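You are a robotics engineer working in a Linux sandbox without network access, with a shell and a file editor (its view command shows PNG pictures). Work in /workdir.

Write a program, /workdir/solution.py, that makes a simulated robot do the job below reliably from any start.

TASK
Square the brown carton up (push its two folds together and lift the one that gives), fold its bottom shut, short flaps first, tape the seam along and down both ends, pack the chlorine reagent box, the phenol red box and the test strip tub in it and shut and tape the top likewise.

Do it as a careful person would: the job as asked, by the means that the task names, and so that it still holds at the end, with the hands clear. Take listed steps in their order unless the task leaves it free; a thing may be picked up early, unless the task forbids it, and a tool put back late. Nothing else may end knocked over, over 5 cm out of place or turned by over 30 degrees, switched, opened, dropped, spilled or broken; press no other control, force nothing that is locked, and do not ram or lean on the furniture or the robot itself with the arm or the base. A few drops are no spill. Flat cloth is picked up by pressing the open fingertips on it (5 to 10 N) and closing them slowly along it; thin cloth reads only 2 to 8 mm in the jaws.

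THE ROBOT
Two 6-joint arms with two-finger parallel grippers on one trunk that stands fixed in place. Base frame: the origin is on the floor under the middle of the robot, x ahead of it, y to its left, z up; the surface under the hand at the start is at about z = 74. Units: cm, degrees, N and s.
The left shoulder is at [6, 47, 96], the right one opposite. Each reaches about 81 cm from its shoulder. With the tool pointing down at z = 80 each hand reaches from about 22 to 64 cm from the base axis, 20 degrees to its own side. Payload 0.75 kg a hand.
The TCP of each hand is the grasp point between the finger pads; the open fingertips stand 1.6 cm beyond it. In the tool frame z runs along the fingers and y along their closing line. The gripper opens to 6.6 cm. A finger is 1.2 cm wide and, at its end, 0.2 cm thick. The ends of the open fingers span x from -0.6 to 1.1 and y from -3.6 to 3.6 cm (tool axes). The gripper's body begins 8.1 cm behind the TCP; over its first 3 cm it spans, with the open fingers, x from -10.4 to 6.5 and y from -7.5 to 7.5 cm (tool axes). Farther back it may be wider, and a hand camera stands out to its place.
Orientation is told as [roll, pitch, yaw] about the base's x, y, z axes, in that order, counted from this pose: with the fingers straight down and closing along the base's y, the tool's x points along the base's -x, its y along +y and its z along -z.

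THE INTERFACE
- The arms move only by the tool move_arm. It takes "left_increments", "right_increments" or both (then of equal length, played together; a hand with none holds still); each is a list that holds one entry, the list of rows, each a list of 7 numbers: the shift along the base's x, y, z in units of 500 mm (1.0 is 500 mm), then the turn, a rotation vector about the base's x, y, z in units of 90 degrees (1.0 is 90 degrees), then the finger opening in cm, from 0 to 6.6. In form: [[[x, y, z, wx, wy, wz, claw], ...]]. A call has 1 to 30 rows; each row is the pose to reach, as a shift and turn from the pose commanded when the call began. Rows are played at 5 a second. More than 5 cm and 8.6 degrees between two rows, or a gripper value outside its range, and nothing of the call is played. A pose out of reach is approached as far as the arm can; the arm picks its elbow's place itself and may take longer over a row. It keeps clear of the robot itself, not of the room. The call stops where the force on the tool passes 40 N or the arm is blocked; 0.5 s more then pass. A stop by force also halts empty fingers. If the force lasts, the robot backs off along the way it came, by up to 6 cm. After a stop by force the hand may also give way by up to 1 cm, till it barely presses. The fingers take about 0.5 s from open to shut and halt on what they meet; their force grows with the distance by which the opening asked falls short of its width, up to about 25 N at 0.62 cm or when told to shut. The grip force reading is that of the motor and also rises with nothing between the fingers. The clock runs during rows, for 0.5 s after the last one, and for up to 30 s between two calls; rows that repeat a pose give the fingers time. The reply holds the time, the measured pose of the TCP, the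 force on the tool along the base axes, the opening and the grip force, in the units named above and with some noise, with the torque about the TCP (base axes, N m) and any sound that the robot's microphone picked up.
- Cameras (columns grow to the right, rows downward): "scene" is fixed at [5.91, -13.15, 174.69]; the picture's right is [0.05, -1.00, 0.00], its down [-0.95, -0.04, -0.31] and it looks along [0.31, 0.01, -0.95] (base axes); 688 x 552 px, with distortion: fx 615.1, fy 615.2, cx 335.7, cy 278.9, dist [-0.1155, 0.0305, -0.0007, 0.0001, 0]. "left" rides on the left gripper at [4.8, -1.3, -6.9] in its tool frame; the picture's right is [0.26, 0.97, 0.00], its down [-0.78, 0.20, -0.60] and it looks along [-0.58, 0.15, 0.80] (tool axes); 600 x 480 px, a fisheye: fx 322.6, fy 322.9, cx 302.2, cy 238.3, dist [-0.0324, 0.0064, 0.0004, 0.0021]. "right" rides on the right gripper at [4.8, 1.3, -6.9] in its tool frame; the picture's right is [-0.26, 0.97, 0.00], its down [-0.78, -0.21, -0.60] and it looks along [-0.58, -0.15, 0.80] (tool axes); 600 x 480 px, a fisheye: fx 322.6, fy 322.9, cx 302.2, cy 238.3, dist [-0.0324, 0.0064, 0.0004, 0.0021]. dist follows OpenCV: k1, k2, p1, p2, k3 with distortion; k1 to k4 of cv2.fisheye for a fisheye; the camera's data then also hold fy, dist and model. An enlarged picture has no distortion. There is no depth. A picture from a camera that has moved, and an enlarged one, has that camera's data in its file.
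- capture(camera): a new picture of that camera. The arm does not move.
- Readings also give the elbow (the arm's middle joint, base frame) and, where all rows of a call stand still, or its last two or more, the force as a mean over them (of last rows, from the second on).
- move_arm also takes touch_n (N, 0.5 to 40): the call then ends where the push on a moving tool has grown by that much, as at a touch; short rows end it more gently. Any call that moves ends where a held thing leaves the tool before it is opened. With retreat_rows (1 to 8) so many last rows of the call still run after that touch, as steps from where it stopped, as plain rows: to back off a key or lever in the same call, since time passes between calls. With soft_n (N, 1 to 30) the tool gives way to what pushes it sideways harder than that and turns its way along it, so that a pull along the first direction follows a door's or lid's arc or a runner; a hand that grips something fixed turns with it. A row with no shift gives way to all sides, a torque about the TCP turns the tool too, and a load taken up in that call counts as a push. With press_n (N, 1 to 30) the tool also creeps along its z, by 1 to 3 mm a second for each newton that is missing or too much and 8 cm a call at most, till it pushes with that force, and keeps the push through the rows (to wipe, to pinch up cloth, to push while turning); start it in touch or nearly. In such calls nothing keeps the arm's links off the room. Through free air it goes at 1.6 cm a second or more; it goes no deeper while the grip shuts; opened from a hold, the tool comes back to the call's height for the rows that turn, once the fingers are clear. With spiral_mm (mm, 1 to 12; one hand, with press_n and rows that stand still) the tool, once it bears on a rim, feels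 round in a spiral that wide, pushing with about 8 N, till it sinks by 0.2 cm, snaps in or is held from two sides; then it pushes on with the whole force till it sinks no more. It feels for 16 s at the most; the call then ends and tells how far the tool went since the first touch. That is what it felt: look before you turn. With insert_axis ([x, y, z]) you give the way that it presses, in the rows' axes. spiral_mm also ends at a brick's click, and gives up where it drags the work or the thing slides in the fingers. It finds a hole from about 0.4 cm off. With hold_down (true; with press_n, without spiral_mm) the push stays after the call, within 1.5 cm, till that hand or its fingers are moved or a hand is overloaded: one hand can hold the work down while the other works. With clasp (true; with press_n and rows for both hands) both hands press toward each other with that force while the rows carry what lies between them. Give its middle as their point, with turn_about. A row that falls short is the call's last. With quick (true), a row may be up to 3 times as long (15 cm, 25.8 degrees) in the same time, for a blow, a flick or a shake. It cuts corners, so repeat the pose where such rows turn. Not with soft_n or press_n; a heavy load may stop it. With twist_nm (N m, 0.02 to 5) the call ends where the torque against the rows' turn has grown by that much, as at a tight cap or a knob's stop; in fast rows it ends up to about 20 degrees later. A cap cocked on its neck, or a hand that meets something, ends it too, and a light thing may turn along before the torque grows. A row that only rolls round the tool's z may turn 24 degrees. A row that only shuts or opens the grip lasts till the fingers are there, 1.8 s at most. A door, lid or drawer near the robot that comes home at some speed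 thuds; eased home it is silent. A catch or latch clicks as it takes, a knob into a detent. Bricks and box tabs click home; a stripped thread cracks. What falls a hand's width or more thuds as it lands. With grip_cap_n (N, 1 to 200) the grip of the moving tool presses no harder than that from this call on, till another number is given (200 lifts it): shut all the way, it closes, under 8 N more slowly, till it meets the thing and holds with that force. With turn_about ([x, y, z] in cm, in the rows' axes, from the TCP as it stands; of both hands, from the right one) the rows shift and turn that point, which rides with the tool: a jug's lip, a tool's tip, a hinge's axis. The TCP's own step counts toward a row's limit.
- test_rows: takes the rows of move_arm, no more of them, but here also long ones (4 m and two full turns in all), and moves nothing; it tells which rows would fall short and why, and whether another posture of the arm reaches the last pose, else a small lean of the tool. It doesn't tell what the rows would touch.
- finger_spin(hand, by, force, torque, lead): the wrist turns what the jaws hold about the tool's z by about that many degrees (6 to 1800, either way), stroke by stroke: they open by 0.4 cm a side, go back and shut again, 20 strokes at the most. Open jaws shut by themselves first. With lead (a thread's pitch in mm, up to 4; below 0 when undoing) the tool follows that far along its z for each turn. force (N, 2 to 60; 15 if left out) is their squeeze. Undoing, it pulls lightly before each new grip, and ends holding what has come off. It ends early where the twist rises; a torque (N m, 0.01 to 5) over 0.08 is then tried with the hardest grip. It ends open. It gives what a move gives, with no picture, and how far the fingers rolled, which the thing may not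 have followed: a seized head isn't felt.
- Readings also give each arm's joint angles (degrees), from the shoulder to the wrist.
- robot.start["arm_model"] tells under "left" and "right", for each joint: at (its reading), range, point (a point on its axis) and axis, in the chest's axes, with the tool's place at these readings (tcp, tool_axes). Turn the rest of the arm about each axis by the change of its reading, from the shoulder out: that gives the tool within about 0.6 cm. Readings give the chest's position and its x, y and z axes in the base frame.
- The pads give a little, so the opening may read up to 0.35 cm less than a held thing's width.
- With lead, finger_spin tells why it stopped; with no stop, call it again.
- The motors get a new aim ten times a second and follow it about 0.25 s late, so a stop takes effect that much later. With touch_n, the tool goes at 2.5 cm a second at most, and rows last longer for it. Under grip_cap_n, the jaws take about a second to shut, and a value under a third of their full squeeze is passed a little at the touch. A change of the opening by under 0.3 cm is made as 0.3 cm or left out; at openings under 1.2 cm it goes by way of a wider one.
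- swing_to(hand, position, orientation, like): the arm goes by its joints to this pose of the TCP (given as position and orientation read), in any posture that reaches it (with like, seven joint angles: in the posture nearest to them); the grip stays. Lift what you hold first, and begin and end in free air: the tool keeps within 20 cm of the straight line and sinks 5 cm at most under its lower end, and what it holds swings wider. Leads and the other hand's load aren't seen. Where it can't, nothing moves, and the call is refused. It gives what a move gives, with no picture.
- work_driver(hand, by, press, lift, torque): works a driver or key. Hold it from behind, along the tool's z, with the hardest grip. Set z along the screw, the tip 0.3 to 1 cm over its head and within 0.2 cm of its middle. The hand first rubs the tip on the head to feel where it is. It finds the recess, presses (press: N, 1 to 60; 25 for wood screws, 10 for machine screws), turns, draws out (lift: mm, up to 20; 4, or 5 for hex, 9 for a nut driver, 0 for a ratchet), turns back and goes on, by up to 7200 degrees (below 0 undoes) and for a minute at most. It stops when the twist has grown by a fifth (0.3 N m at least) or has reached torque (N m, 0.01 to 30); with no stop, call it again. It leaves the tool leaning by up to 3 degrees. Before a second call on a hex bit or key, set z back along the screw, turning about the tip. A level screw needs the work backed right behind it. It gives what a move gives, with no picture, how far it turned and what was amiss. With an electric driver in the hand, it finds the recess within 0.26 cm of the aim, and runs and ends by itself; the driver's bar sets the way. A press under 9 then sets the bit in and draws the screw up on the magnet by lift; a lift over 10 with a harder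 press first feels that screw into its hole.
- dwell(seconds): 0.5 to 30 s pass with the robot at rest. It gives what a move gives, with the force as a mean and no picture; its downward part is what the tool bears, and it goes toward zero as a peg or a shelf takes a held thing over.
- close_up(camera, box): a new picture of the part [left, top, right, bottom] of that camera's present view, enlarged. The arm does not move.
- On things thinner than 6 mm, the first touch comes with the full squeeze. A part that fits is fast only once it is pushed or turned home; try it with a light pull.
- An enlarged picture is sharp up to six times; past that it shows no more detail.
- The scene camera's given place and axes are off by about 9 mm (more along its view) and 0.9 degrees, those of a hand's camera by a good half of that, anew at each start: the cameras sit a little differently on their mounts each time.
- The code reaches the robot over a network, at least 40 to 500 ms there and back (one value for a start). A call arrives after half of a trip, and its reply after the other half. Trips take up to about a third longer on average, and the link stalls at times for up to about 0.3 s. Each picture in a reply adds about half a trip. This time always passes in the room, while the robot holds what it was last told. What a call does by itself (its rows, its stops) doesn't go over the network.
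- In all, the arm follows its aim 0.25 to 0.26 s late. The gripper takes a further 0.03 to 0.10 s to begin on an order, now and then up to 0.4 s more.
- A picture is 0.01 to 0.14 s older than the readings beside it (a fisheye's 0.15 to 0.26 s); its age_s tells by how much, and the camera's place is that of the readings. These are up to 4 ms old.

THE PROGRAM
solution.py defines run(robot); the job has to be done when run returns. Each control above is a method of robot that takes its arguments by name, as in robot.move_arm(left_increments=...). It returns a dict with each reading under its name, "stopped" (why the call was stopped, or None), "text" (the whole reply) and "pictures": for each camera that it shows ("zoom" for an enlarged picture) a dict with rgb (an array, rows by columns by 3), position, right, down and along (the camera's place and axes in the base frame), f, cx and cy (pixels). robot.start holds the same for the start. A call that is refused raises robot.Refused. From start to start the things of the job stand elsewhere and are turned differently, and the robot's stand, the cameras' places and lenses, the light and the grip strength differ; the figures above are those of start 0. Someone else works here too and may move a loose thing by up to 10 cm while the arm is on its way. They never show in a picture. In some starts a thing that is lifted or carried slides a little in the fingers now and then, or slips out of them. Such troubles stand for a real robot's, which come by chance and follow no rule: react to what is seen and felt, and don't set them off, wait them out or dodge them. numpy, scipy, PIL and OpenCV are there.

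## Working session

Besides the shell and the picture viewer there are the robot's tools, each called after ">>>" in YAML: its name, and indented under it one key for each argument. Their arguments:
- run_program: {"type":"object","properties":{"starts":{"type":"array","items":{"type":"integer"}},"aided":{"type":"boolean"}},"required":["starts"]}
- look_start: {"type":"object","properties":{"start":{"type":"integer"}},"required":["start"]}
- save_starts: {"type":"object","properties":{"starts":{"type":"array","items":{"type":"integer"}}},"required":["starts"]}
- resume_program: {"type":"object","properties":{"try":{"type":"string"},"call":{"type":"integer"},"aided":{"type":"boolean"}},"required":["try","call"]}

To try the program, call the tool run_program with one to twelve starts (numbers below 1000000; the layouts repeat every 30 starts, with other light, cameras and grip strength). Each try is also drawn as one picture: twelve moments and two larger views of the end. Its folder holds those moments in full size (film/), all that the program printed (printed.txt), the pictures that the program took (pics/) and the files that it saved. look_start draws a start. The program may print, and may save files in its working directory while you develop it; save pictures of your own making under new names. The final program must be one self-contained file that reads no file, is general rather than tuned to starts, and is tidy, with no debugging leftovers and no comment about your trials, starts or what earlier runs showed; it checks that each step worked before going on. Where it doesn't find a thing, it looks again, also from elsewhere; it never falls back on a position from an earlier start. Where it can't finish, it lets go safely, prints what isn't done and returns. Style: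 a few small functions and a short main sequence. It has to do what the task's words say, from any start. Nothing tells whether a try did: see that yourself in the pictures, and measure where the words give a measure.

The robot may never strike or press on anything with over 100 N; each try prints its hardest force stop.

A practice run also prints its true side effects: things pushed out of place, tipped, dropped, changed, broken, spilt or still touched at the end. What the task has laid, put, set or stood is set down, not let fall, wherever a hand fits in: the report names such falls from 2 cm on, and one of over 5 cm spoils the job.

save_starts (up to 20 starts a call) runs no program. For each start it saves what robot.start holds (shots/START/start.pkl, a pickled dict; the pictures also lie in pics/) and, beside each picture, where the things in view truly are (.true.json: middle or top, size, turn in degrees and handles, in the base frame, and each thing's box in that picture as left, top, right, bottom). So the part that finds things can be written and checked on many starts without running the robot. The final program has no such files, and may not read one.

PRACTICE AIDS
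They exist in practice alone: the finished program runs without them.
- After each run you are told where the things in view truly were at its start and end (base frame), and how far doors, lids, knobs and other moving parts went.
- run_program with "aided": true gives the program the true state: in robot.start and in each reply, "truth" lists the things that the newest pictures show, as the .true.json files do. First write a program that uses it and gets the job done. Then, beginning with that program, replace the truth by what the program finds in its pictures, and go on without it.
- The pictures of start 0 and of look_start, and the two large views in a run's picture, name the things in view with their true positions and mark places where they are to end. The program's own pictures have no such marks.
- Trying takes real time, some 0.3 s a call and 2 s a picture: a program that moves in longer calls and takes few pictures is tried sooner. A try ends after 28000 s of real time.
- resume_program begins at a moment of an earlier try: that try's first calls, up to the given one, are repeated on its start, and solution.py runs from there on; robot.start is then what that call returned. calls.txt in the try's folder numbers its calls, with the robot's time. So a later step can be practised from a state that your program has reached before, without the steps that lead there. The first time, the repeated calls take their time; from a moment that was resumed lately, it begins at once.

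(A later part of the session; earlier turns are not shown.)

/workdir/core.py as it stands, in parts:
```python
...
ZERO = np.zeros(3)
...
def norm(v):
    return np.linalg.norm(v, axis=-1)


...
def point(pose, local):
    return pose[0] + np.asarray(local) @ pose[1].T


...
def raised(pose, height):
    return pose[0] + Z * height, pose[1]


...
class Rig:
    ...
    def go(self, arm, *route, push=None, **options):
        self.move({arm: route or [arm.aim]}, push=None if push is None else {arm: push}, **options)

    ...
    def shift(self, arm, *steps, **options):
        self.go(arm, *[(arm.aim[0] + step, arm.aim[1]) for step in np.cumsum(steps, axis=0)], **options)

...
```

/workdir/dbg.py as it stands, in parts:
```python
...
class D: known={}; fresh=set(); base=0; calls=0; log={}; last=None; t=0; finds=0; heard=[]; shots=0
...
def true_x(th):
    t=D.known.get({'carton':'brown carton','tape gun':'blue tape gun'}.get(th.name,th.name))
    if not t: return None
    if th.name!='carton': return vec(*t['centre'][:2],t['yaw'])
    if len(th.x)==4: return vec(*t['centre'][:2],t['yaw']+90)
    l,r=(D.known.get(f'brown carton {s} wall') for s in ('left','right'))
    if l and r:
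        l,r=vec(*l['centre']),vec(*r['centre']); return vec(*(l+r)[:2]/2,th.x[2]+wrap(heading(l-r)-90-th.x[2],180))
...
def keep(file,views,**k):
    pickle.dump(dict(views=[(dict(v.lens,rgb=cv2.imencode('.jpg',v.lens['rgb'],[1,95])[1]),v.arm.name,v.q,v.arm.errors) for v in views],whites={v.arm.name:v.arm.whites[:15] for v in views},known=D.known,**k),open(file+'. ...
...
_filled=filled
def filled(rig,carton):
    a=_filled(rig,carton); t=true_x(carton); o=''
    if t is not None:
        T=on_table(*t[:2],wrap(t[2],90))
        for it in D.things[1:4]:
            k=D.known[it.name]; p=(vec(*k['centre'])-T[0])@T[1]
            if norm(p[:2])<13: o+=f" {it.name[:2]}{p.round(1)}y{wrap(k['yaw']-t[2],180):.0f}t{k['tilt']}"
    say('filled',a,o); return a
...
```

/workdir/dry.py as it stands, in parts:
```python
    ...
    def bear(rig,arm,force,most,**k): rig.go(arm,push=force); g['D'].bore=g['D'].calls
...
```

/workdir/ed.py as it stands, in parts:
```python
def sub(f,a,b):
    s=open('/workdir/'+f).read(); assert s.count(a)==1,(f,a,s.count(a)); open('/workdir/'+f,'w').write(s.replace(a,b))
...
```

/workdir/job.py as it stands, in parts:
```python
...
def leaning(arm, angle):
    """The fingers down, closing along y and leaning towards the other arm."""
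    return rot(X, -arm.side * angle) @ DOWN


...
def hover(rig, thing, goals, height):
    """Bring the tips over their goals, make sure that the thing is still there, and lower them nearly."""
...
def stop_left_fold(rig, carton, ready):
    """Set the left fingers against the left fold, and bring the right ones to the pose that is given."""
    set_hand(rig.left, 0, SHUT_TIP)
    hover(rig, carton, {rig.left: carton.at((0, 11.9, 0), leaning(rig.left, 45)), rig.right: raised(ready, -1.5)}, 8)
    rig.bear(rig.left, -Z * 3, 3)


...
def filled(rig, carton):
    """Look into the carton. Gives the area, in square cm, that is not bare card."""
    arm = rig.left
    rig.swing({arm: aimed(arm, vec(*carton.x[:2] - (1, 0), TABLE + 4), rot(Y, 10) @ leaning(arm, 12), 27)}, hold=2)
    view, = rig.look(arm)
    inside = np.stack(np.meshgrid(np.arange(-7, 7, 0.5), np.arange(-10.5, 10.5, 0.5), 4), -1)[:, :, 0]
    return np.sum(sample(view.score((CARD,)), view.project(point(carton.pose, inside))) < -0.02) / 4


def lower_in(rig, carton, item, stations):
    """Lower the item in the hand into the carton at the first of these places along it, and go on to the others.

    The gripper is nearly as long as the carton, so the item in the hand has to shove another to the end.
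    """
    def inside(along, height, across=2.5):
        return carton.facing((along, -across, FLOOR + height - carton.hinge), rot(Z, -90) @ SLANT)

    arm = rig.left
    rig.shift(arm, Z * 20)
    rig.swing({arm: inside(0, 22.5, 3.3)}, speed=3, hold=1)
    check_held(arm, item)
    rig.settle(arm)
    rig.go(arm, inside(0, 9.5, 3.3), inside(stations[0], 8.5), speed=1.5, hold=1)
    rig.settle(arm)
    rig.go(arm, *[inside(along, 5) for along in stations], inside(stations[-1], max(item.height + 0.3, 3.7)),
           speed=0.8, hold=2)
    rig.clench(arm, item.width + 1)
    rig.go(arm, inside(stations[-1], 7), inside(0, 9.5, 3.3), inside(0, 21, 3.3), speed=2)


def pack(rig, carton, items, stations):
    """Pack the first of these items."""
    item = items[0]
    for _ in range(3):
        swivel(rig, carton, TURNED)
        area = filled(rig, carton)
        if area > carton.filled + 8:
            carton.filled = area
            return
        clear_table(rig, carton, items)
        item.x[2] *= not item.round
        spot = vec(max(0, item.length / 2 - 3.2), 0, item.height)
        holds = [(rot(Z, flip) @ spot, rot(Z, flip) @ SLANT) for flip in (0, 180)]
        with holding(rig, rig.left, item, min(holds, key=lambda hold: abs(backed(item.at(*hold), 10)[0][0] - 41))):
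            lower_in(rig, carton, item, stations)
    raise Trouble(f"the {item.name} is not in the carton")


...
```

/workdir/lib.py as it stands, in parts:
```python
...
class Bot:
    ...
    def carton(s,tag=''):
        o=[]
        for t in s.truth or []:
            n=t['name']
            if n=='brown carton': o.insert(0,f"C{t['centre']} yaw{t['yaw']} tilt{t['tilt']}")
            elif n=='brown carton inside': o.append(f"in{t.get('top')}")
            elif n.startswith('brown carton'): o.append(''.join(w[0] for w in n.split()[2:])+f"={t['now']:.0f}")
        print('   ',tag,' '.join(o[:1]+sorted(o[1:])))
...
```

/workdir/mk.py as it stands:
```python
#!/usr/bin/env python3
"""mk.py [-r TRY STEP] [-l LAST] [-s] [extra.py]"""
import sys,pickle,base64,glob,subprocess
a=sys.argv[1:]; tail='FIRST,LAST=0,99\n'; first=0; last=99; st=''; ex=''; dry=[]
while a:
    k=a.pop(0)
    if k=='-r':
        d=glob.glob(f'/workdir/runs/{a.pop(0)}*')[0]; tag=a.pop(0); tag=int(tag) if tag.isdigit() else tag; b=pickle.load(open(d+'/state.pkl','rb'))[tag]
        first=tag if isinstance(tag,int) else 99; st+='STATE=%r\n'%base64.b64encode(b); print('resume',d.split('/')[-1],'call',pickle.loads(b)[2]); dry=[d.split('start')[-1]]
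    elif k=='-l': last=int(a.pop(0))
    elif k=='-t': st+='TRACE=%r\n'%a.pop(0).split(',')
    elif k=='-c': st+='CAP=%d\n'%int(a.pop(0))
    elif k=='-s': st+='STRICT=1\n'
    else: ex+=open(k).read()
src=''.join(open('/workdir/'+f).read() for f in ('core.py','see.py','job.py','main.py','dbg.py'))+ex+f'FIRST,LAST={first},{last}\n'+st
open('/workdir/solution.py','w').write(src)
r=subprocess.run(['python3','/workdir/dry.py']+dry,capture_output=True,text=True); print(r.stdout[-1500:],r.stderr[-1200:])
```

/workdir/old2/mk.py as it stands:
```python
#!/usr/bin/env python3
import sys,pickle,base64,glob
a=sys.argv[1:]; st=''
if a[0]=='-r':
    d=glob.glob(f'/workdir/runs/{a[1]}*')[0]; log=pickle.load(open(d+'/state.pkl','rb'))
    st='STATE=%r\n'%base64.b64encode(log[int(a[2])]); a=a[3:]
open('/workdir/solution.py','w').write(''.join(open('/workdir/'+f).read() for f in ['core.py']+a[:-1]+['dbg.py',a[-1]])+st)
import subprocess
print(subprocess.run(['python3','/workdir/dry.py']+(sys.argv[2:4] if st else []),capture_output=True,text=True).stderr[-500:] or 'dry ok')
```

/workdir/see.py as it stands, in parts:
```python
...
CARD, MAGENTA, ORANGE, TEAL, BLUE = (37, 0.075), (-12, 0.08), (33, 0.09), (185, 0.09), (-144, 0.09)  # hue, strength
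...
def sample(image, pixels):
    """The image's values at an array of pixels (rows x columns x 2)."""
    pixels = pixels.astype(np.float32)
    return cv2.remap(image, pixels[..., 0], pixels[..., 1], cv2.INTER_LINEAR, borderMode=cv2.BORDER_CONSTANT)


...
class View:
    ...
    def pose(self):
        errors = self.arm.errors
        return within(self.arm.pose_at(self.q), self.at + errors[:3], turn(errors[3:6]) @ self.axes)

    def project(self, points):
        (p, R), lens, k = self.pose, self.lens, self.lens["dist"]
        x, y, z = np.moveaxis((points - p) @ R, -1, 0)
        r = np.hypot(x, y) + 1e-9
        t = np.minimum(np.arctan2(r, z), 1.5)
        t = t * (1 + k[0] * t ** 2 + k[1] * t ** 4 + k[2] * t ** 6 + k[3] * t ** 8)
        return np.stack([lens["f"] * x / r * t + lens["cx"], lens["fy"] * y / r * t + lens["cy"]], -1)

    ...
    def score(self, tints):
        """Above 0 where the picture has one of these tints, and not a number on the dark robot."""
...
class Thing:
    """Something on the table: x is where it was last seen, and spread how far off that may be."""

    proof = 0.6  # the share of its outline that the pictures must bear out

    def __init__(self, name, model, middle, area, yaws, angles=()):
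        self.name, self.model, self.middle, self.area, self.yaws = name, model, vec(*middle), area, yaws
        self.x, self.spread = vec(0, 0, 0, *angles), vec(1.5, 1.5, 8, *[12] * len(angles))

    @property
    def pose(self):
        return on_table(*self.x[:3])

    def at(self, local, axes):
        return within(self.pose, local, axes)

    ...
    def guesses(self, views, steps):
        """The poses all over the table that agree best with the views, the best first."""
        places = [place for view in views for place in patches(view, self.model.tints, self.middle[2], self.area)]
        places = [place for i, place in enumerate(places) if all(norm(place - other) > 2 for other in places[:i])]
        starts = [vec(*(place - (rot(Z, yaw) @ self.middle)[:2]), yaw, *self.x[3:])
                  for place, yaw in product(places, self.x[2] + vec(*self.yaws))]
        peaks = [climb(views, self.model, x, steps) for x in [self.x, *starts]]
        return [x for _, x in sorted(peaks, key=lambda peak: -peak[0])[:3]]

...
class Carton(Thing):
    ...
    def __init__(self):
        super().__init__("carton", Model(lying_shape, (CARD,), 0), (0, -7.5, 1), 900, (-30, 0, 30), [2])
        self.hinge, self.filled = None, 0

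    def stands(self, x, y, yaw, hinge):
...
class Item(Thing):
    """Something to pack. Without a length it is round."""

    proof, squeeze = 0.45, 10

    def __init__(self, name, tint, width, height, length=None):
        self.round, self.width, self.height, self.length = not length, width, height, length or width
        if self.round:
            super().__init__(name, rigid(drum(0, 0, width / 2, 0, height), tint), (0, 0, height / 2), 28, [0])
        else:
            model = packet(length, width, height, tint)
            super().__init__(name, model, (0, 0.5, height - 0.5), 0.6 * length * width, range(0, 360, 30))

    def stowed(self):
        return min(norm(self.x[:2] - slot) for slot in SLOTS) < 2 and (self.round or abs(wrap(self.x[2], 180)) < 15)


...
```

```bash
cd /workdir; nproc; python3 - <<'EOF'
from ed import *
sub('job.py','''    hover(rig, carton, {rig.left: carton.at((0, 11.9, 0), leaning(rig.left, 45)), rig.right: raised(ready, -1.5)}, 8)
    rig.bear(rig.left, -Z * 3, 3)
''','''    hover(rig, carton, {rig.left: carton.at((0, 13, 0), leaning(rig.left, 45)), rig.right: raised(ready, -1.5)}, 8)
    rig.bear(rig.left, -Z * 3, 3)
    rig.shift(rig.left, Z * 0.35, push=ZERO)
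    rig.shift(rig.left, carton.pose[1] @ (0, -1.3, 0), speed=0.5)
    rig.shift(rig.left, -Z * 0.35, push=-Z * 3)
''')
sub('job.py','''    """Look into the carton. Gives the area, in square cm, that is not bare card."""''','''    """Look into the carton. Gives the area, in square cm, that is bluer than its brown floor."""''')
sub('job.py','''    inside = np.stack(np.meshgrid(np.arange(-7, 7, 0.5), np.arange(-10.5, 10.5, 0.5), 4), -1)[:, :, 0]
    return np.sum(sample(view.score((CARD,)), view.project(point(carton.pose, inside))) < -0.02) / 4
''','''    floor = np.stack(np.meshgrid(np.arange(-7, 7, 0.5), np.arange(-10.5, 10.5, 0.5), 2), -1)[:, :, 0]
    blue = sample(view.colours[..., 2], view.project(point(carton.pose, floor)))
    return np.sum(blue > 2 * np.median(blue) + 0.08) / 4
''')
sub('job.py','''        area = filled(rig, carton)
        if area > carton.filled + 8:
            carton.filled = area
            return
''','''        area = filled(rig, carton)
        if area > carton.filled_before.setdefault(item.name, area) + 8:
            return
''')
sub('see.py','''        self.hinge, self.filled = None, 0
''','''        self.hinge, self.filled_before = None, {}
''')
sub('see.py','''    proof = 0.6  # the share of its outline that the pictures must bear out
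''','''    proof = 0.6  # the share of its outline that the pictures must bear out
    bounds = (14, -85), (72, 50)  # of the part of the table where it may be
''')
sub('see.py','''        places = [place for i, place in enumerate(places) if all(norm(place - other) > 2 for other in places[:i])]
''','''        places = [place for i, place in enumerate(places) if all(norm(place - other) > 2 for other in places[:i])
                  and (np.clip(place, *self.bounds) == place).all()]
''')
sub('see.py','''    proof, squeeze = 0.45, 10
''','''    proof, bounds, squeeze = 0.45, ((18, -32), (64, 50)), 10
''')
sub('dbg.py','''    a=_filled(rig,carton); t=true_x(carton)''','''    _l=rig.look; vs=[]; rig.look=lambda *a: vs.extend(_l(*a)) or vs
    a=_filled(rig,carton); del rig.look; keep(f'fill{D.base+D.calls:04d}',vs,x=carton.x); t=true_x(carton)''')
sub('job.py','''    rig.go(arm, *[inside(along, 5) for along in stations], inside(stations[-1], max(item.height + 0.3, 3.7)),
           speed=0.8, hold=2)
''','''    rig.go(arm, *[inside(along, 5) for along in stations], inside(stations[-1], max(item.height + 0.3, 3.7)),
           speed=0.8, hold=2)
''')
EOF
cat dry_extra.py; python3 mk.py -c 1400 x1.py; python3 dry.py 2 19 25 13 | cut -c1-120
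```

```text
2
_pl=g['_play']
def pl(rig,tracks,*a,**k):
    import traceback
    who=[f.name for f in traceback.extract_stack()]
    if 'swing' in who:
      for arm,rows in tracks.items():
        for q in rows:
            pose=arm.pose_at(q); P=np.vstack([g['point'](pose,g['BODY']),g['point'](pose,[[0,3.4,1.6],[0,-3.4,1.6]])]); x,y,z=P.T
            lim=79.5 if 'calibrate' in who else 79.2
            if z.min()<lim or ((x<19)&(z<84.2)).any() or ((x>61)&(y<10)&(z<75+(x-59)*1.3)).any():
                g['say']('CLEAR',arm.name,who[-5:-2],pose[0].round(1),z.min().round(1),x.min().round(1),x.max().round(1)); break
    return _pl(rig,tracks,*a,**k)
g['_play']=pl

_pl2=g['_play']
def pl2(rig,tracks,*a,**k):
    import traceback
    who=[f.name for f in traceback.extract_stack()]; c=g['D'].things[0]
    if 'swing' in who and c.x[:2].any():
      B=c.model.shape(c.x).reshape(-1,3); Bl=(B-c.pose[0])@c.pose[1]; lo,hi=Bl.min(0)-0.8,Bl.max(0)+0.8
      for arm,rows in tracks.items():
        for q in rows:
            pose=arm.pose_at(q); w=arm.grip/2+0.2
            P=np.vstack([g['point'](pose,g['edge_points'](g['BODY'][None]).reshape(-1,3)),g['point'](pose,[[0,s*w,z] for s in(1,-1) for z in (1.6,-2,-5)])]); P=(P-c.pose[0])@c.pose[1]
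            if ((P>lo)&(P<hi)).all(1).any(): g['say']('CLEAR carton',arm.name,who[-6:-2],pose[0].round(1)); break
    return _pl2(rig,tracks,*a,**k)
g['_play']=pl2

_tk=g['Rig'].take
def tk(rig,reply):
    _tk(rig,reply); rig.rips+=3
g['Rig'].take=tk
def filled(rig,carton):
    arm=rig.left; rig.swing({arm: g['aimed'](arm, vec(*carton.x[:2] - (1, 0), 78), g['rot'](g['Y'], 10) @ g['leaning'](arm, 12), 27)})
    g['D'].fl=getattr(g['D'],'fl',0)+1
    return carton.filled+(0 if g['D'].fl%2 else 20)
g['filled']=filled
12
 dry
 ['[245] == 9 pack the chlorine reagent box t=0']
 [133] CLEAR left ['swing', 'pl', 'play'] [41.4 20.8 83.8] 78.5 34.1 49.4
 [133] CLEAR right ['swing', 'pl', 'play'] [39.8 -22.9 83.8] 78.5 31.8 47.1
 [235] CLEAR left ['swing', 'pl', 'play'] [39.7 11.2 86.8] 77.2 33.6 49.7
 [235] CLEAR right ['swing', 'pl', 'play'] [33.3 -25.2 86.8] 77.2 23.3 39.4
 Traceback (most recent call last):
  File "/workdir/dry.py", line 45, in <module>
    with contextlib.redirect_stdout(o): g['run'](Mock())
                                        ~~~~~~~~^^^^^^^^
  File "/workdir/solution.py", line 1540, in run
    attempt(rig,step,*args)
    ~~~~~~~^^^^^^^^^^^^^^^^
  File "/workdir/solution.py", line 1416, in attempt
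    return step(rig, *things)
  File "/workdir/solution.py", line 1372, in pack
    area = filled(rig, carton)
  File "<string>", line 36, in filled
AttributeError: 'Carton' object has no attribute 'filled'

2
 dry
 ['[245] == 9 pack the chlorine reagent box t=0']
 [134] CLEAR left ['swing', 'pl', 'play'] [41.4 20.8 83.8] 78.5 34.1 49.4
 [134] CLEAR right ['swing', 'pl', 'play'] [39.8 -22.9 83.8] 78.5 31.8 47.1
 [235] CLEAR left ['swing', 'pl', 'play'] [39.7 11.2 86.8] 77.2 33.6 49.7
 [235] CLEAR right ['swing', 'pl', 'play'] [33.3 -25.2 86.8] 77.2 23.3 39.4Traceback (most recent call last):
  File "/workdir/dry.py", line 45, in <module>
    with contextlib.redirect_stdout(o): g['run'](Mock())
                                        ~~~~~~~~^^^^^^^^
  File "/workdir/solution.py", line 1540, in run
    attempt(rig,step,*args)
    ~~~~~~~^^^^^^^^^^^^^^^^
  File "/workdir/solution.py", line 1416, in attempt
    return step(rig, *things)
  File "/workdir/solution.py", line 1372, in pack
    area = filled(rig, carton)
  File "<string>", line 36, in filled
AttributeError: 'Carton' object has no attribute 'filled'
```

```bash
cd /workdir; sed -i 's/return carton.filled+(0 if/return (0 if/' dry_extra.py; python3 mk.py -c 1400 x1.py | grep -v CLEAR; python3 dry.py 2 19 25 13 7 3| grep -v CLEAR | cut -c1-120
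```

```text
12
 dry
 ['[406] == end t=0']
 
2
 dry
 ['[405] == end t=0']
19
 dry
 ['[400] == end t=0']
25
 dry
 ['[403] == end t=0']
13
 dry
 ['[422] == end t=0']
7
 dry
 ['[418] == end t=0']
3
 dry
 ['[415] == end t=0']
```

>>> run_program:
  starts: [2,19,25,13,7,3]
  aided: true

```text
start 2: the program ran to its end; ended at 1495 s after 825 calls; force stops 1, the hardest at 41 N; side effects: none; picture: runs/113_start2/film.png
truly, at the start (base frame, cm): brown carton middle [35.7, -13.3, 74.2], turned -62.0 degrees; chlorine reagent box middle [28.5, 9.1, 75.7], turned 30.0 degrees; brown carton inside top [31.7, -15.5, 81.8], turned -62.0 degrees; phenol red box middle [38.0, 21.6, 75.5], turned -41.0 degrees; test strip tub middle [55.8, 21.0, 76.2], turned 122.0 degrees; brown carton left wall middle [34.0, -10.3, 74.8], turned to 2.0 degrees (shut 90.0, open 0.0); brown carton back wall middle [42.8, -26.5, 75.1], turned to 178.0 degrees (shut 90.0, open 0.0); brown carton front top flap middle [43.5, -9.1, 74.2], turned to 0.0 degrees (shut 90.0, open 0.0); brown carton left top flap middle [41.5, -6.2, 74.8], turned to 0.0 degrees (shut 90.0, open 0.0); brown carton front bottom flap middle [27.8, -17.6, 74.2], turned to 0.0 degrees (shut 90.0, open 0.0); brown carton left bottom flap middle [26.5, -14.3, 74.8], turned to 0.0 degrees (shut 90.0, open 0.0); brown carton back top flap middle [50.6, -22.3, 75.1], turned to 0.0 degrees (shut 90.0, open 0.0); brown carton back bottom flap middle [35.0, -30.8, 75.1], turned to 0.0 degrees (shut 90.0, open 0.0); leaflet middle [75.2, -13.1, 87.3], turned -90.0 degrees
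truly, at the end (base frame, cm): brown carton middle [38.8, 2.0, 79.2], turned -12.0 degrees; brown carton back top flap middle [36.3, -9.0, 84.9], turned to 90.3 degrees (shut 90.0, open 0.0); brown carton back wall middle [35.4, -12.9, 80.0], turned to 89.9 degrees (shut 90.0, open 0.0); brown carton right top flap middle [44.3, -6.8, 84.3], turned to 90.0 degrees (shut 90.0, open 0.0); brown carton left top flap middle [29.9, -3.6, 84.3], turned to 90.0 degrees (shut 90.0, open 0.0); brown carton front top flap middle [38.0, -1.4, 84.5], turned to 90.3 degrees (shut 90.0, open 0.0); brown carton right wall middle [48.0, -7.9, 79.6], turned to 90.1 degrees (shut 90.0, open 0.0); brown carton left wall middle [26.2, -3.0, 79.6], turned to 90.1 degrees (shut 90.0, open 0.0)
truly, parts that move: brown carton left wall turns from 90 (shut) to 0 (open) degrees: 2 at the start, 2 to 134 on the way, 90.1 at the end; brown carton back wall turns from 90 (shut) to 0 (open) degrees: 178 at the start, 46 to 178 on the way, 89.9 at the end; brown carton front top flap turns from 90 (shut) to 0 (open) degrees: 0 at the start, -3.6 to 90.4 on the way, 90.3 at the end; brown carton left top flap turns from 90 (shut) to 0 (open) degrees: 0 at the start, -4.2 to 145.4 on the way, 90 at the end; brown carton front bottom flap turns from 90 (shut) to 0 (open) degrees: 0 at the start, -1.2 to 90.3 on the way, 87 at the end; brown carton left bottom flap turns from 90 (shut) to 0 (open) degrees: 0 at the start, 0 to 144.8 on the way, 89.5 at the end; brown carton back top flap turns from 90 (shut) to 0 (open) degrees: 0 at the start, -10.1 to 90.3 on the way, 90.3 at the end; brown carton back bottom flap turns from 90 (shut) to 0 (open) degrees: 0 at the start, -0.9 to 90.3 on the way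, 86.9 at the end

start 19: the program ran to its end; ended at 305 s after 162 calls; force stops 0; side effects: none; picture: runs/113_start19/film.png
truly, at the start (base frame, cm): brown carton middle [30.9, -15.3, 74.2], turned -105.0 degrees; chlorine reagent box middle [48.4, 1.9, 75.7], turned -136.0 degrees; brown carton inside top [26.6, -14.1, 81.8], turned -105.0 degrees; phenol red box middle [39.3, 21.8, 75.5], turned -87.0 degrees; test strip tub middle [30.8, 8.1, 76.2], turned -159.0 degrees; brown carton back top flap middle [35.6, -32.0, 75.1], turned to 0.0 degrees (shut 90.0, open 0.0); brown carton front top flap middle [39.5, -17.6, 74.2], turned to 0.0 degrees (shut 90.0, open 0.0); brown carton left top flap middle [40.0, -14.1, 74.8], turned to 0.0 degrees (shut 90.0, open 0.0); leaflet middle [68.9, -24.2, 87.3], turned -90.0 degrees; brown carton back wall middle [27.0, -29.7, 75.1], turned to 178.0 degrees (shut 90.0, open 0.0); brown carton left wall middle [31.8, -11.9, 74.8], turned to 2.0 degrees (shut 90.0, open 0.0); brown carton back bottom flap middle [18.5, -27.4, 75.1], turned to 0.0 degrees (shut 90.0, open 0.0); brown carton front bottom flap middle [22.3, -12.9, 74.2], turned to 0.0 degrees (shut 90.0, open 0.0); brown carton left bottom flap middle [23.6, -9.7, 74.8], turned to 0.0 degrees (shut 90.0, open 0.0); blue tape gun middle [39.6, -63.0, 76.9], turned 2.0 degrees
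truly, at the end (base frame, cm): brown carton middle [30.9, -15.3, 74.2], turned -105.0 degrees; chlorine reagent box middle [48.4, 1.9, 75.7], turned -136.0 degrees; brown carton inside top [26.6, -14.1, 81.8], turned -105.0 degrees; phenol red box middle [39.3, 21.8, 75.5], turned -87.0 degrees; test strip tub middle [30.8, 8.1, 76.2], turned -159.0 degrees; brown carton back top flap middle [35.6, -32.0, 75.1], turned to 0.0 degrees (shut 90.0, open 0.0); brown carton back wall middle [27.0, -29.7, 75.1], turned to 178.0 degrees (shut 90.0, open 0.0); brown carton front top flap middle [39.5, -17.6, 74.2], turned to 0.0 degrees (shut 90.0, open 0.0); brown carton back bottom flap middle [18.5, -27.4, 75.1], turned to 0.0 degrees (shut 90.0, open 0.0); brown carton left top flap middle [40.0, -14.1, 74.8], turned to 0.0 degrees (shut 90.0, open 0.0); brown carton left wall middle [31.8, -11.9, 74.8], turned to 2.0 degrees (shut 90.0, open 0.0); brown carton front bottom flap middle [22.3, -12.9, 74.2], turned to 0.0 degrees (shut 90.0, open 0.0); brown carton left bottom flap middle [23.6, -9.7, 74.8], turned to 0.0 degrees (shut 90.0, open 0.0); leaflet middle [68.9, -24.2, 87.3], turned -90.0 degrees
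truly, parts that move: brown carton back top flap turns from 90 (shut) to 0 (open) degrees: 0 at the start, 0 to 0 on the way, 0 at the end; brown carton front top flap turns from 90 (shut) to 0 (open) degrees: 0 at the start, 0 to 0 on the way, 0 at the end; brown carton left top flap turns from 90 (shut) to 0 (open) degrees: 0 at the start, 0 to 0 on the way, 0 at the end; brown carton back wall turns from 90 (shut) to 0 (open) degrees: 178 at the start, 178 to 178 on the way, 178 at the end; brown carton left wall turns from 90 (shut) to 0 (open) degrees: 2 at the start, 2 to 2 on the way, 2 at the end; brown carton back bottom flap turns from 90 (shut) to 0 (open) degrees: 0 at the start, 0 to 0 on the way, 0 at the end; brown carton front bottom flap turns from 90 (shut) to 0 (open) degrees: 0 at the start, 0 to 0 on the way, 0 at the end; brown carton left bottom flap turns from 90 (shut) to 0 (open) degrees: 0 at the start, 0 to 0 on the way, 0 at the end

start 25: the program ran to its end; ended at 502 s after 341 calls; force stops 1, the hardest at 40 N; side effects: none; picture: runs/113_start25/film.png
truly, at the start (base frame, cm): brown carton middle [44.2, -10.9, 74.2], turned -81.0 degrees; chlorine reagent box middle [30.1, 6.3, 75.7], turned 69.0 degrees; brown carton inside top [39.8, -11.6, 81.8], turned -81.0 degrees; phenol red box middle [43.1, 17.0, 75.5], turned 9.0 degrees; test strip tub middle [53.7, 19.9, 76.2], turned 125.0 degrees; brown carton back bottom flap middle [37.8, -27.1, 75.1], turned to 0.0 degrees (shut 90.0, open 0.0); brown carton front bottom flap middle [35.5, -12.3, 74.2], turned to 0.0 degrees (shut 90.0, open 0.0); brown carton back wall middle [46.6, -25.7, 75.1], turned to 178.0 degrees (shut 90.0, open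 0.0); brown carton left bottom flap middle [35.3, -8.8, 74.8], turned to 0.0 degrees (shut 90.0, open 0.0); brown carton left wall middle [43.7, -7.4, 74.8], turned to 2.0 degrees (shut 90.0, open 0.0); brown carton back top flap middle [55.4, -24.3, 75.1], turned to 0.0 degrees (shut 90.0, open 0.0); brown carton front top flap middle [53.0, -9.5, 74.2], turned to 0.0 degrees (shut 90.0, open 0.0); brown carton left top flap middle [52.1, -6.1, 74.8], turned to 0.0 degrees (shut 90.0, open 0.0)
truly, at the end (base frame, cm): brown carton middle [45.6, 0.6, 74.2], turned -93.0 degrees; chlorine reagent box middle [26.9, 15.8, 75.7], turned 0.0 degrees; brown carton inside top [41.2, 0.8, 81.9], turned -93.0 degrees; phenol red box middle [27.2, 25.7, 75.5], turned 0.0 degrees; test strip tub middle [53.7, 19.9, 76.2], turned 125.0 degrees; brown carton back bottom flap middle [35.9, -13.8, 76.8], turned to -0.6 degrees (shut 90.0, open 0.0); brown carton right bottom flap middle [36.1, -17.4, 75.4], turned to 1.2 degrees (shut 90.0, open 0.0); brown carton back wall middle [44.8, -14.2, 76.8], turned to 171.5 degrees (shut 90.0, open 0.0); brown carton left bottom flap middle [37.3, 4.6, 75.7], turned to 0.5 degrees (shut 90.0, open 0.0); brown carton back top flap middle [53.7, -14.7, 76.8], turned to 0.0 degrees (shut 90.0, open 0.0); brown carton left wall middle [45.8, 4.2, 75.7], turned to 8.5 degrees (shut 90.0, open 0.0); brown carton front bottom flap middle [36.7, 1.1, 74.2], turned to -0.2 degrees (shut 90.0, open 0.0)
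truly, parts that move: brown carton back bottom flap turns from 90 (shut) to 0 (open) degrees: 0 at the start, -0.6 to 0 on the way, -0.6 at the end; brown carton front bottom flap turns from 90 (shut) to 0 (open) degrees: 0 at the start, -0.4 to 0 on the way, -0.2 at the end; brown carton back wall turns from 90 (shut) to 0 (open) degrees: 178 at the start, 156 to 178 on the way, 171.5 at the end; brown carton left bottom flap turns from 90 (shut) to 0 (open) degrees: 0 at the start, 0 to 1.8 on the way, 0.5 at the end; brown carton left wall turns from 90 (shut) to 0 (open) degrees: 2 at the start, 2 to 24 on the way, 8.5 at the end; brown carton back top flap turns from 90 (shut) to 0 (open) degrees: 0 at the start, 0 to 0 on the way, 0 at the end; brown carton front top flap turns from 90 (shut) to 0 (open) degrees: 0 at the start, 0 to 0.1 on the way, 0.1 at the end; brown carton left top flap turns from 90 (shut) to 0 (open) degrees: 0 at the start, 0 to 0 on the way, 0 at the end

start 13: the program ran to its end; ended at 541 s after 329 calls; force stops 0; side effects: none; picture: runs/113_start13/film.png
truly, at the start (base frame, cm): brown carton middle [40.1, -20.3, 74.2], turned -109.0 degrees; chlorine reagent box middle [36.3, 9.6, 75.7], turned 173.0 degrees; brown carton inside top [35.8, -18.9, 81.8], turned -109.0 degrees; phenol red box middle [33.9, 27.4, 75.5], turned 100.0 degrees; test strip tub middle [57.9, 5.2, 76.2], turned 112.0 degrees; brown carton left wall middle [41.2, -17.0, 74.8], turned to 2.0 degrees (shut 90.0, open 0.0); brown carton left top flap middle [49.2, -19.7, 74.8], turned to 0.0 degrees (shut 90.0, open 0.0); brown carton front top flap middle [48.5, -23.1, 74.2], turned to 0.0 degrees (shut 90.0, open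 0.0); brown carton left bottom flap middle [33.1, -14.2, 74.8], turned to 0.0 degrees (shut 90.0, open 0.0); brown carton front bottom flap middle [31.6, -17.4, 74.2], turned to 0.0 degrees (shut 90.0, open 0.0); brown carton back wall middle [35.2, -34.5, 75.1], turned to 178.0 degrees (shut 90.0, open 0.0); brown carton back top flap middle [43.6, -37.3, 75.1], turned to 0.0 degrees (shut 90.0, open 0.0); brown carton back bottom flap middle [26.8, -31.6, 75.1], turned to 0.0 degrees (shut 90.0, open 0.0); leaflet middle [76.0, -24.2, 87.3], turned -90.0 degrees
truly, at the end (base frame, cm): brown carton middle [53.4, 2.1, 89.5], turned -90.0 degrees; chlorine reagent box middle [26.8, 16.2, 75.7], turned 0.0 degrees; phenol red box middle [54.5, 20.6, 75.5], turned -3.0 degrees; test strip tub middle [53.8, 26.3, 76.2], turned 123.0 degrees; brown carton front top flap middle [44.5, 2.1, 89.5], turned to 0.4 degrees (shut 90.0, open 0.0); brown carton left top flap middle [44.9, 12.6, 81.8], turned to 1.0 degrees (shut 90.0, open 0.0); brown carton right top flap middle [45.0, -9.7, 81.9], turned to 0.0 degrees (shut 90.0, open 0.0); brown carton left wall middle [53.4, 12.7, 81.8], turned to 85.5 degrees (shut 90.0, open 0.0); brown carton right wall middle [53.5, -9.7, 81.8], turned to 85.5 degrees (shut 90.0, open 0.0); brown carton left bottom flap middle [61.9, 12.7, 81.8], turned to 0.9 degrees (shut 90.0, open 0.0); brown carton front bottom flap middle [62.3, 2.1, 89.5], turned to 0.3 degrees (shut 90.0, open 0.0); brown carton right bottom flap middle [62.0, -9.6, 81.9], turned to 1.2 degrees (shut 90.0, open 0.0)
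truly, parts that move: brown carton left wall turns from 90 (shut) to 0 (open) degrees: 2 at the start, 2 to 135 on the way, 85.5 at the end; brown carton left top flap turns from 90 (shut) to 0 (open) degrees: 0 at the start, 0 to 1.2 on the way, 1 at the end; brown carton front top flap turns from 90 (shut) to 0 (open) degrees: 0 at the start, 0 to 0.4 on the way, 0.4 at the end; brown carton left bottom flap turns from 90 (shut) to 0 (open) degrees: 0 at the start, 0 to 1.9 on the way, 0.9 at the end; brown carton front bottom flap turns from 90 (shut) to 0 (open) degrees: 0 at the start, -0.5 to 0.3 on the way, 0.3 at the end; brown carton back wall turns from 90 (shut) to 0 (open) degrees: 178 at the start, 45 to 178 on the way, 94.5 at the end; brown carton back top flap turns from 90 (shut) to 0 (open) degrees: 0 at the start, 0 to 9 on the way, 1.1 at the end; brown carton back bottom flap turns from 90 (shut) to 0 (open) degrees: 0 at the start, -0.8 to 1.2 on the way, 1.2 at the end

start 7: the program ran to its end; ended at 1728 s after 980 calls; force stops 0; side effects: none; picture: runs/113_start7/film.png
truly, at the start (base frame, cm): brown carton middle [39.1, -16.7, 74.2], turned -90.0 degrees; chlorine reagent box middle [29.5, 9.5, 75.7], turned 29.0 degrees; brown carton inside top [34.6, -16.7, 81.8], turned -90.0 degrees; phenol red box middle [36.2, 20.6, 75.5], turned 39.0 degrees; test strip tub middle [54.4, 0.2, 76.2], turned 81.0 degrees; brown carton left wall middle [39.1, -13.2, 74.8], turned to 2.0 degrees (shut 90.0, open 0.0); brown carton left bottom flap middle [30.6, -13.2, 74.8], turned to 0.0 degrees (shut 90.0, open 0.0); brown carton front bottom flap middle [30.2, -16.7, 74.2], turned to 0.0 degrees (shut 90.0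, open 0.0); brown carton back wall middle [39.1, -31.7, 75.1], turned to 178.0 degrees (shut 90.0, open 0.0); brown carton left top flap middle [47.6, -13.2, 74.8], turned to 0.0 degrees (shut 90.0, open 0.0); brown carton front top flap middle [48.0, -16.7, 74.2], turned to 0.0 degrees (shut 90.0, open 0.0); brown carton back bottom flap middle [30.2, -31.7, 75.1], turned to 0.0 degrees (shut 90.0, open 0.0); brown carton back top flap middle [48.0, -31.7, 75.1], turned to 0.0 degrees (shut 90.0, open 0.0); leaflet middle [76.0, -24.2, 87.3], turned -90.0 degrees
truly, at the end (base frame, cm): brown carton middle [37.3, -9.5, 79.2], turned -177.0 degrees; chlorine reagent box middle [29.2, -3.2, 76.8], turned -90.0 degrees; brown carton inside top [36.9, -1.6, 75.2], turned -177.0 degrees; phenol red box middle [40.0, -3.5, 76.4], turned 93.0 degrees; test strip tub middle [27.7, 25.4, 76.5], turned 38.0 degrees; brown carton front top flap middle [37.3, -10.1, 88.1], turned to -0.7 degrees (shut 90.0, open 0.0); brown carton back top flap middle [36.8, 5.3, 89.0], turned to 1.1 degrees (shut 90.0, open 0.0); brown carton right top flap middle [25.9, -2.8, 88.2], turned to -0.0 degrees (shut 90.0, open 0.0); brown carton back wall middle [36.8, 5.9, 80.1], turned to 89.2 degrees (shut 90.0, open 0.0); brown carton left top flap middle [48.2, -1.8, 88.2], turned to 1.3 degrees (shut 90.0, open 0.0); brown carton right wall middle [25.9, -2.3, 79.7], turned to 90.8 degrees (shut 90.0, open 0.0); brown carton back bottom flap middle [37.0, 2.4, 74.6], turned to 86.6 degrees (shut 90.0, open 0.0); brown carton left wall middle [48.2, -1.3, 79.7], turned to 90.8 degrees (shut 90.0, open 0.0); brown carton front bottom flap middle [37.1, -5.4, 74.2], turned to 86.6 degrees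 (shut 90.0, open 0.0); brown carton right bottom flap middle [29.7, -1.9, 75.0], turned to 89.5 degrees (shut 90.0, open 0.0)
truly, parts that move: brown carton left wall turns from 90 (shut) to 0 (open) degrees: 2 at the start, 2 to 135 on the way, 90.8 at the end; brown carton left bottom flap turns from 90 (shut) to 0 (open) degrees: 0 at the start, 0 to 144 on the way, 89.5 at the end; brown carton front bottom flap turns from 90 (shut) to 0 (open) degrees: 0 at the start, -0.6 to 90.3 on the way, 86.6 at the end; brown carton back wall turns from 90 (shut) to 0 (open) degrees: 178 at the start, 45 to 178 on the way, 89.2 at the end; brown carton left top flap turns from 90 (shut) to 0 (open) degrees: 0 at the start, 0 to 1.4 on the way, 1.3 at the end; brown carton front top flap turns from 90 (shut) to 0 (open) degrees: 0 at the start, -4.7 to 4.2 on the way, -0.7 at the end; brown carton back bottom flap turns from 90 (shut) to 0 (open) degrees: 0 at the start, -0.9 to 90.3 on the way, 86.6 at the end; brown carton back top flap turns from 90 (shut) to 0 (open) degrees: 0 at the start, -2.3 to 3.2 on the way, 1.1 at the end

start 3: the program ran to its end; ended at 1257 s after 713 calls; force stops 0; side effects: none; picture: runs/113_start3/film.png
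truly, at the start (base frame, cm): brown carton middle [38.4, -6.9, 74.2], turned -66.0 degrees; chlorine reagent box middle [35.1, 29.0, 75.7], turned 155.0 degrees; brown carton inside top [34.3, -8.7, 81.8], turned -66.0 degrees; phenol red box middle [52.6, 25.3, 75.5], turned -70.0 degrees; test strip tub middle [45.9, 14.7, 76.2], turned -118.0 degrees; brown carton left wall middle [36.9, -3.7, 74.8], turned to 2.0 degrees (shut 90.0, open 0.0); brown carton left bottom flap middle [29.2, -7.1, 74.8], turned to 0.0 degrees (shut 90.0, open 0.0); brown carton front bottom flap middle [30.2, -10.5, 74.2], turned to 0.0 degrees (shut 90.0, open 0.0); brown carton left top flap middle [44.7, -0.3, 74.8], turned to 0.0 degrees (shut 90.0, open 0.0); brown carton front top flap middle [46.5, -3.3, 74.2], turned to 0.0 degrees (shut 90.0, open 0.0); brown carton back wall middle [44.4, -20.6, 75.1], turned to 178.0 degrees (shut 90.0, open 0.0); brown carton back bottom flap middle [36.3, -24.2, 75.1], turned to 0.0 degrees (shut 90.0, open 0.0); brown carton back top flap middle [52.5, -17.0, 75.1], turned to 0.0 degrees (shut 90.0, open 0.0)
truly, at the end (base frame, cm): brown carton middle [31.1, -24.3, 79.2], turned 161.0 degrees; chlorine reagent box middle [25.6, -15.1, 76.9], turned -113.0 degrees; brown carton inside top [33.6, -16.7, 75.3], turned 161.0 degrees; phenol red box middle [35.2, -19.3, 76.4], turned -110.0 degrees; test strip tub middle [33.5, -5.2, 76.2], turned -18.0 degrees; brown carton front top flap middle [30.9, -24.9, 88.1], turned to -0.1 degrees (shut 90.0, open 0.0); brown carton left top flap middle [43.9, -21.1, 88.2], turned to 0.6 degrees (shut 90.0, open 0.0); brown carton back top flap middle [35.7, -10.4, 89.1], turned to 1.4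 degrees (shut 90.0, open 0.0); brown carton right top flap middle [22.7, -14.0, 88.2], turned to -0.4 degrees (shut 90.0, open 0.0); brown carton left wall middle [44.1, -20.6, 79.8], turned to 89.7 degrees (shut 90.0, open 0.0); brown carton back wall middle [35.9, -9.7, 80.3], turned to 90.3 degrees (shut 90.0, open 0.0); brown carton right wall middle [22.9, -13.5, 79.8], turned to 89.7 degrees (shut 90.0, open 0.0); brown carton front bottom flap middle [32.4, -20.3, 74.2], turned to 86.1 degrees (shut 90.0, open 0.0); brown carton left bottom flap middle [40.6, -19.1, 75.1], turned to 89.5 degrees (shut 90.0, open 0.0); brown carton right bottom flap middle [26.6, -14.4, 75.1], turned to 89.5 degrees (shut 90.0, open 0.0); brown carton back bottom flap middle [34.8, -13.0, 74.7], turned to 86.7 degrees (shut 90.0, open 0.0)
truly, parts that move: brown carton left wall turns from 90 (shut) to 0 (open) degrees: 2 at the start, 2 to 133.5 on the way, 89.7 at the end; brown carton left bottom flap turns from 90 (shut) to 0 (open) degrees: 0 at the start, 0 to 144.9 on the way, 89.5 at the end; brown carton front bottom flap turns from 90 (shut) to 0 (open) degrees: 0 at the start, -0.9 to 90.3 on the way, 86.1 at the end; brown carton left top flap turns from 90 (shut) to 0 (open) degrees: 0 at the start, 0 to 0.6 on the way, 0.6 at the end; brown carton front top flap turns from 90 (shut) to 0 (open) degrees: 0 at the start, -3.7 to 8.9 on the way, -0.1 at the end; brown carton back wall turns from 90 (shut) to 0 (open) degrees: 178 at the start, 46.5 to 178 on the way, 90.3 at the end; brown carton back bottom flap turns from 90 (shut) to 0 (open) degrees: 0 at the start, -0.6 to 90.1 on the way, 86.7 at the end; brown carton back top flap turns from 90 (shut) to 0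 (open) degrees: 0 at the start, -0.5 to 5 on the way, 1.4 at the end
```

```bash
cd /workdir; for s in 19 25 13; do echo "## $s"; grep -v '|' runs/113_start$s/log.txt | grep -v 'NOT FOUND.* 0.0 ' | cut -c1-165 | awk '/== 3 /{p=1} p||/TROUB|STOP|calib|GAVE/' | head -34; done
```

```text
## 19
[30] calib 0.97 10 L [-0.1 0.5 -0.1 -0.1 -0.1 -0.1 0.3 0.2 0.1 -1 -0.1 2.1 -0.1 -0.1 -0.4] R [0.4 0.2 -0.4 0 -0.2 -0.1 0.1 0.1 -0.1 -0.1 0.6 -2.5 0.1 0.1 0.4]
[57] TROUBLE the chlorine reagent box is not to be seen ['clear_table', '__enter__', 'holding']
[90] TROUBLE the chlorine reagent box was moved ['clear_table', '__enter__', 'holding']
[123] TROUBLE the chlorine reagent box is not to be seen ['clear_table', '__enter__', 'holding']
[156] TROUBLE the chlorine reagent box is not to be seen ['clear_table', '__enter__', 'holding']
[162] GAVE UP the chlorine reagent box is not to be seen
## 25
[48] calib 0.99 19 L [-0.2 0.2 0.7 -0.5 -0.3 -0.1 1 -0.4 0.3 -2.5 -1.4 2.5 -0.4 0.1 -0.3] R [0.2 0.4 -0.9 -0 -0.2 -0.2 0.1 0.1 -0.4 0.4 1.6 -4.1 0.4 -0.1 0]
[147] == 3 square the carton up t=239
[151] find carton lr [44.2 -0.5 -0.8 -16.2] err [0 -0 0.2] s0.82 moved 0.0 W=2
[155] find carton lr [44.2 -0.6 -0.9 -16.2] err [0 -0.1 0.1] s0.82 moved 0.0 W=2
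[158] stayed True 0.64 [0 0.3 -0.9 -0.3]
[189] find carton lr [44.9 0.2 -1.8 -26.7] err [0.1 0.1 0.2] s0.71 moved 1.0 W=7 lb=1 rb=1 loosl=-0.09 loosr=0.20 loosl=0.24
[193] find carton lr [44.9 0.2 -1.9 -26] err [0.1 0.1 0.1] s0.72 moved 0.0 W=7 lb=1 rb=1
[196] stayed True 0.47 [-0 0.1 -0.3 0.5]
[210] STOP stopped in row 3 (right hand): the force on the tool passed its limit at 40 N (the readings are from after the stop); the commande
[210] TROUBLE stopped in row 3 (right hand): the force on the tool passed its limit at 40 N (the readings are from after the stop); the commanded pose is now the mea
[210] L[31.2 4.8 74.7] e[0 0 0] F[-1 3 0] R[35.4 -27.6 74.2] e[0 0 0] F[-0 -2 9] C[44.8, 0.1, 74.2] y-92 t0 W=7 lb=1 rb=1 ['loosl=-0.05']
[220] find carton lr [44.9 0.1 -1.9 -26.3] err [0.1 0 0.1] s0.72 moved 0.1 W=7 lb=1 rb=1
[224] find carton lr [44.9 0.2 -1.8 -26.4] err [0.1 0.1 0.2] s0.71 moved 0.0 W=7 lb=1 rb=1
[227] stayed True 0.46 [-0 0.1 -0.3 0.1]
[256] find carton lr [45.2 0.4 -2.1 -29.2] err [0.1 -0 0.9] s0.70 moved 0.4 W=8 rb=1 loosl=-0.08 loosr=0.20 loosl=0.23
[260] find carton lr [45.2 0.4 -2.4 -28.4] err [0.1 -0 0.6] s0.69 moved 0.0 W=8 rb=1
[263] stayed True 0.42 [-0.1 0.1 -0.2 -0.3]
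[294] find carton lr [45.8 0.6 -2.4 -29.4] err [0.2 -0 0.6] s0.69 moved 0.6 W=8 rb=1 loosl=-0.07 loosr=0.23 loosl=0.25
[298] find carton lr [45.7 0.6 -2.3 -29.4] err [0.1 0 0.7] s0.69 moved 0.1 W=8 rb=1
[301] stayed False 0.22 [0.4 0 -0.4 -0]
[301] TROUBLE the carton was moved ['square', 'drag', 'slide']
[301] L[42 9.7 82.8] e[-0.1 -0.1 -0] F[-9 8 0] w0.0 R[45 -13.3 82.5] e[-0.1 0.1 -0.3] F[-9 -8 1] w0.0 C[45.6, 0.6, 74.2] y-93 t0 W=8 rb=1
[311] find carton lr [45.7 0.6 -2.3 -29.9] err [0.1 0 0.7] s0.68 moved 0.0 W=8 rb=1
[315] find carton lr [45.7 0.6 -2.3 -30] err [0.1 0 0.7] s0.69 moved 0.0 W=8 rb=1
[318] stayed False 0.31 [1.1 0.2 0.8 -0]
[318] TROUBLE the carton was moved ['square', 'drag', 'slide']
[318] L[42 9.7 82.8] e[-0.1 -0.1 0] F[-9 9 1] w0.0 R[45 -13.2 82.9] e[-0.2 0.1 0.1] F[-8 -8 1] w0.0 C[45.6, 0.6, 74.2] y-93 t0 W=8 rb=1
[328] find carton lr [45.8 0.6 -2.6 -29.4] err [0.2 -0 0.4] s0.69 moved 0.0 W=8 rb=1
[332] find carton lr [45.8 0.6 -2.5 -30.1] err [0.2 -0 0.5] s0.67 moved 0.0 W=8 rb=1
[335] stayed False 0.27 [1 0.2 0.8 -0.1]
[335] TROUBLE the carton was moved ['square', 'drag', 'slide']
[335] L[42.1 9.6 82.8] e[-0.1 -0.2 -0] F[-8 7 1] w0.0 R[45.1 -13.2 82.8] e[-0 0.2 0] F[-10 -9 -0] w0.0 C[45.6, 0.6, 74.2] y-93 t0 W=8 rb=1
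[341] GAVE UP the carton was moved
## 13
[45] calib 0.95 17 L [0.7 -0.3 -0.1 -0 -0.4 0 -1 -0.5 0.3 3.7 0.9 -0.6 0.4 0.1 -0.2] R [-0.4 -0.2 0.9 -0 -0.2 -0.1 -0 -0.1 0.1 -1 -0.1 -2 -0.4 -0.1 0.1]
[160] == 3 square the carton up t=268
[164] find carton lr [44.7 -0.6 1.2 1] err [-0.3 -0.4 0.2] s0.98 moved 0.0 W=2
[168] find carton lr [44.7 -0.6 1.3 1] err [-0.3 -0.4 0.3] s0.98 moved 0.0 W=2
[198] find carton lr [45.1 0.2 0.2 6] err [-0.3 -0.3 0.2] s0.95 moved 0.9 W=7 bb=-1 lb=1 rb=1 loosl=-0.03 loosr=0.27 loosl=0.28
[220] find carton lr [45.3 1.8 -0.3 32.9] err [-0.2 -0.2 -0.3] s0.93 moved 1.6 W=33 bb=-1 lb=1 rb=1 stopl=0.02
[238] STOP stopped in row 5 (right hand): the held thing left the tool; the commanded pose is now the measured one
[246] find carton lr [45.4 3.6 -1 81.2] err [-0.1 -0.3 -1] s0.97 moved 1.8 W=82 lb=1 rb=1 stopl=0.00
[265] RANGE right [48 66 21 13 79 50] ['overbend', 'go', 'move', 'pl']
[271] find carton lr [45.5 3.8 -3.3 88.7] err [-0.1 -0.4 -0.3] s0.96 moved 0.3 W=89 lb=1 lt=1 rb=1 stopl=-0.01
[271] == 4 stand the carton bottom up t=437
[275] find carton lr [45.5 3.8 -3.2 88.8] err [-0.1 -0.4 -0.2] s0.96 moved 0.0 W=89 lb=1 lt=1 rb=1
[293] NOT FOUND carton 0.42 [53.45 1.5 0.26]
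[293] TROUBLE the carton is not to be seen ['stand', 'true_up', 'watch']
[293] L[33.8 24.3 110.8] e[0.1 -0.1 0] F[1 1 -3] R[33.8 -28.3 110.9] e[0.1 0.1 0.1] F[2 0 -4] C[53.4, 2.1, 89.5] y-90 t180 W=86 bb=1 bt=1 lb=1 lt=1 rb=1
[303] NOT FOUND carton 0.46 [53.45 1.5 0.26]
[303] TROUBLE the carton is not to be seen ['stand', 'watch', 'find']
[303] L[33.6 24.4 110.4] e[-0 -0 -0.4] F[-6 3 -3] R[33.6 -28.5 110.8] e[-0 -0.1 -0.1] F[-2 -1 1] C[53.4, 2.1, 89.5] y-90 t180 W=86 bb=1 bt=1 lb=1 lt=1 rb=1
[313] NOT FOUND carton 0.48 [53.45 1.5 0.26]
[313] TROUBLE the carton is not to be seen ['stand', 'watch', 'find']
[313] L[33.6 24.3 110.7] e[-0.1 -0.1 -0.1] F[1 0 5] R[33.8 -28.4 110.7] e[0.1 0 -0.1] F[2 1 1] C[53.4, 2.1, 89.5] y-90 t180 W=86 bb=1 bt=1 lb=1 lt=1 rb=1
[323] NOT FOUND carton 0.47 [53.45 1.5 0.26]
[323] TROUBLE the carton is not to be seen ['stand', 'watch', 'find']
[323] L[33.7 24.3 110.5] e[0 -0.2 -0.4] F[4 -0 3] R[33.7 -28.4 110.7] e[0 -0 -0.1] F[3 -1 3] C[53.4, 2.1, 89.5] y-90 t180 W=86 bb=1 bt=1 lb=1 lt=1 rb=1
[329] GAVE UP the carton is not to be seen
```

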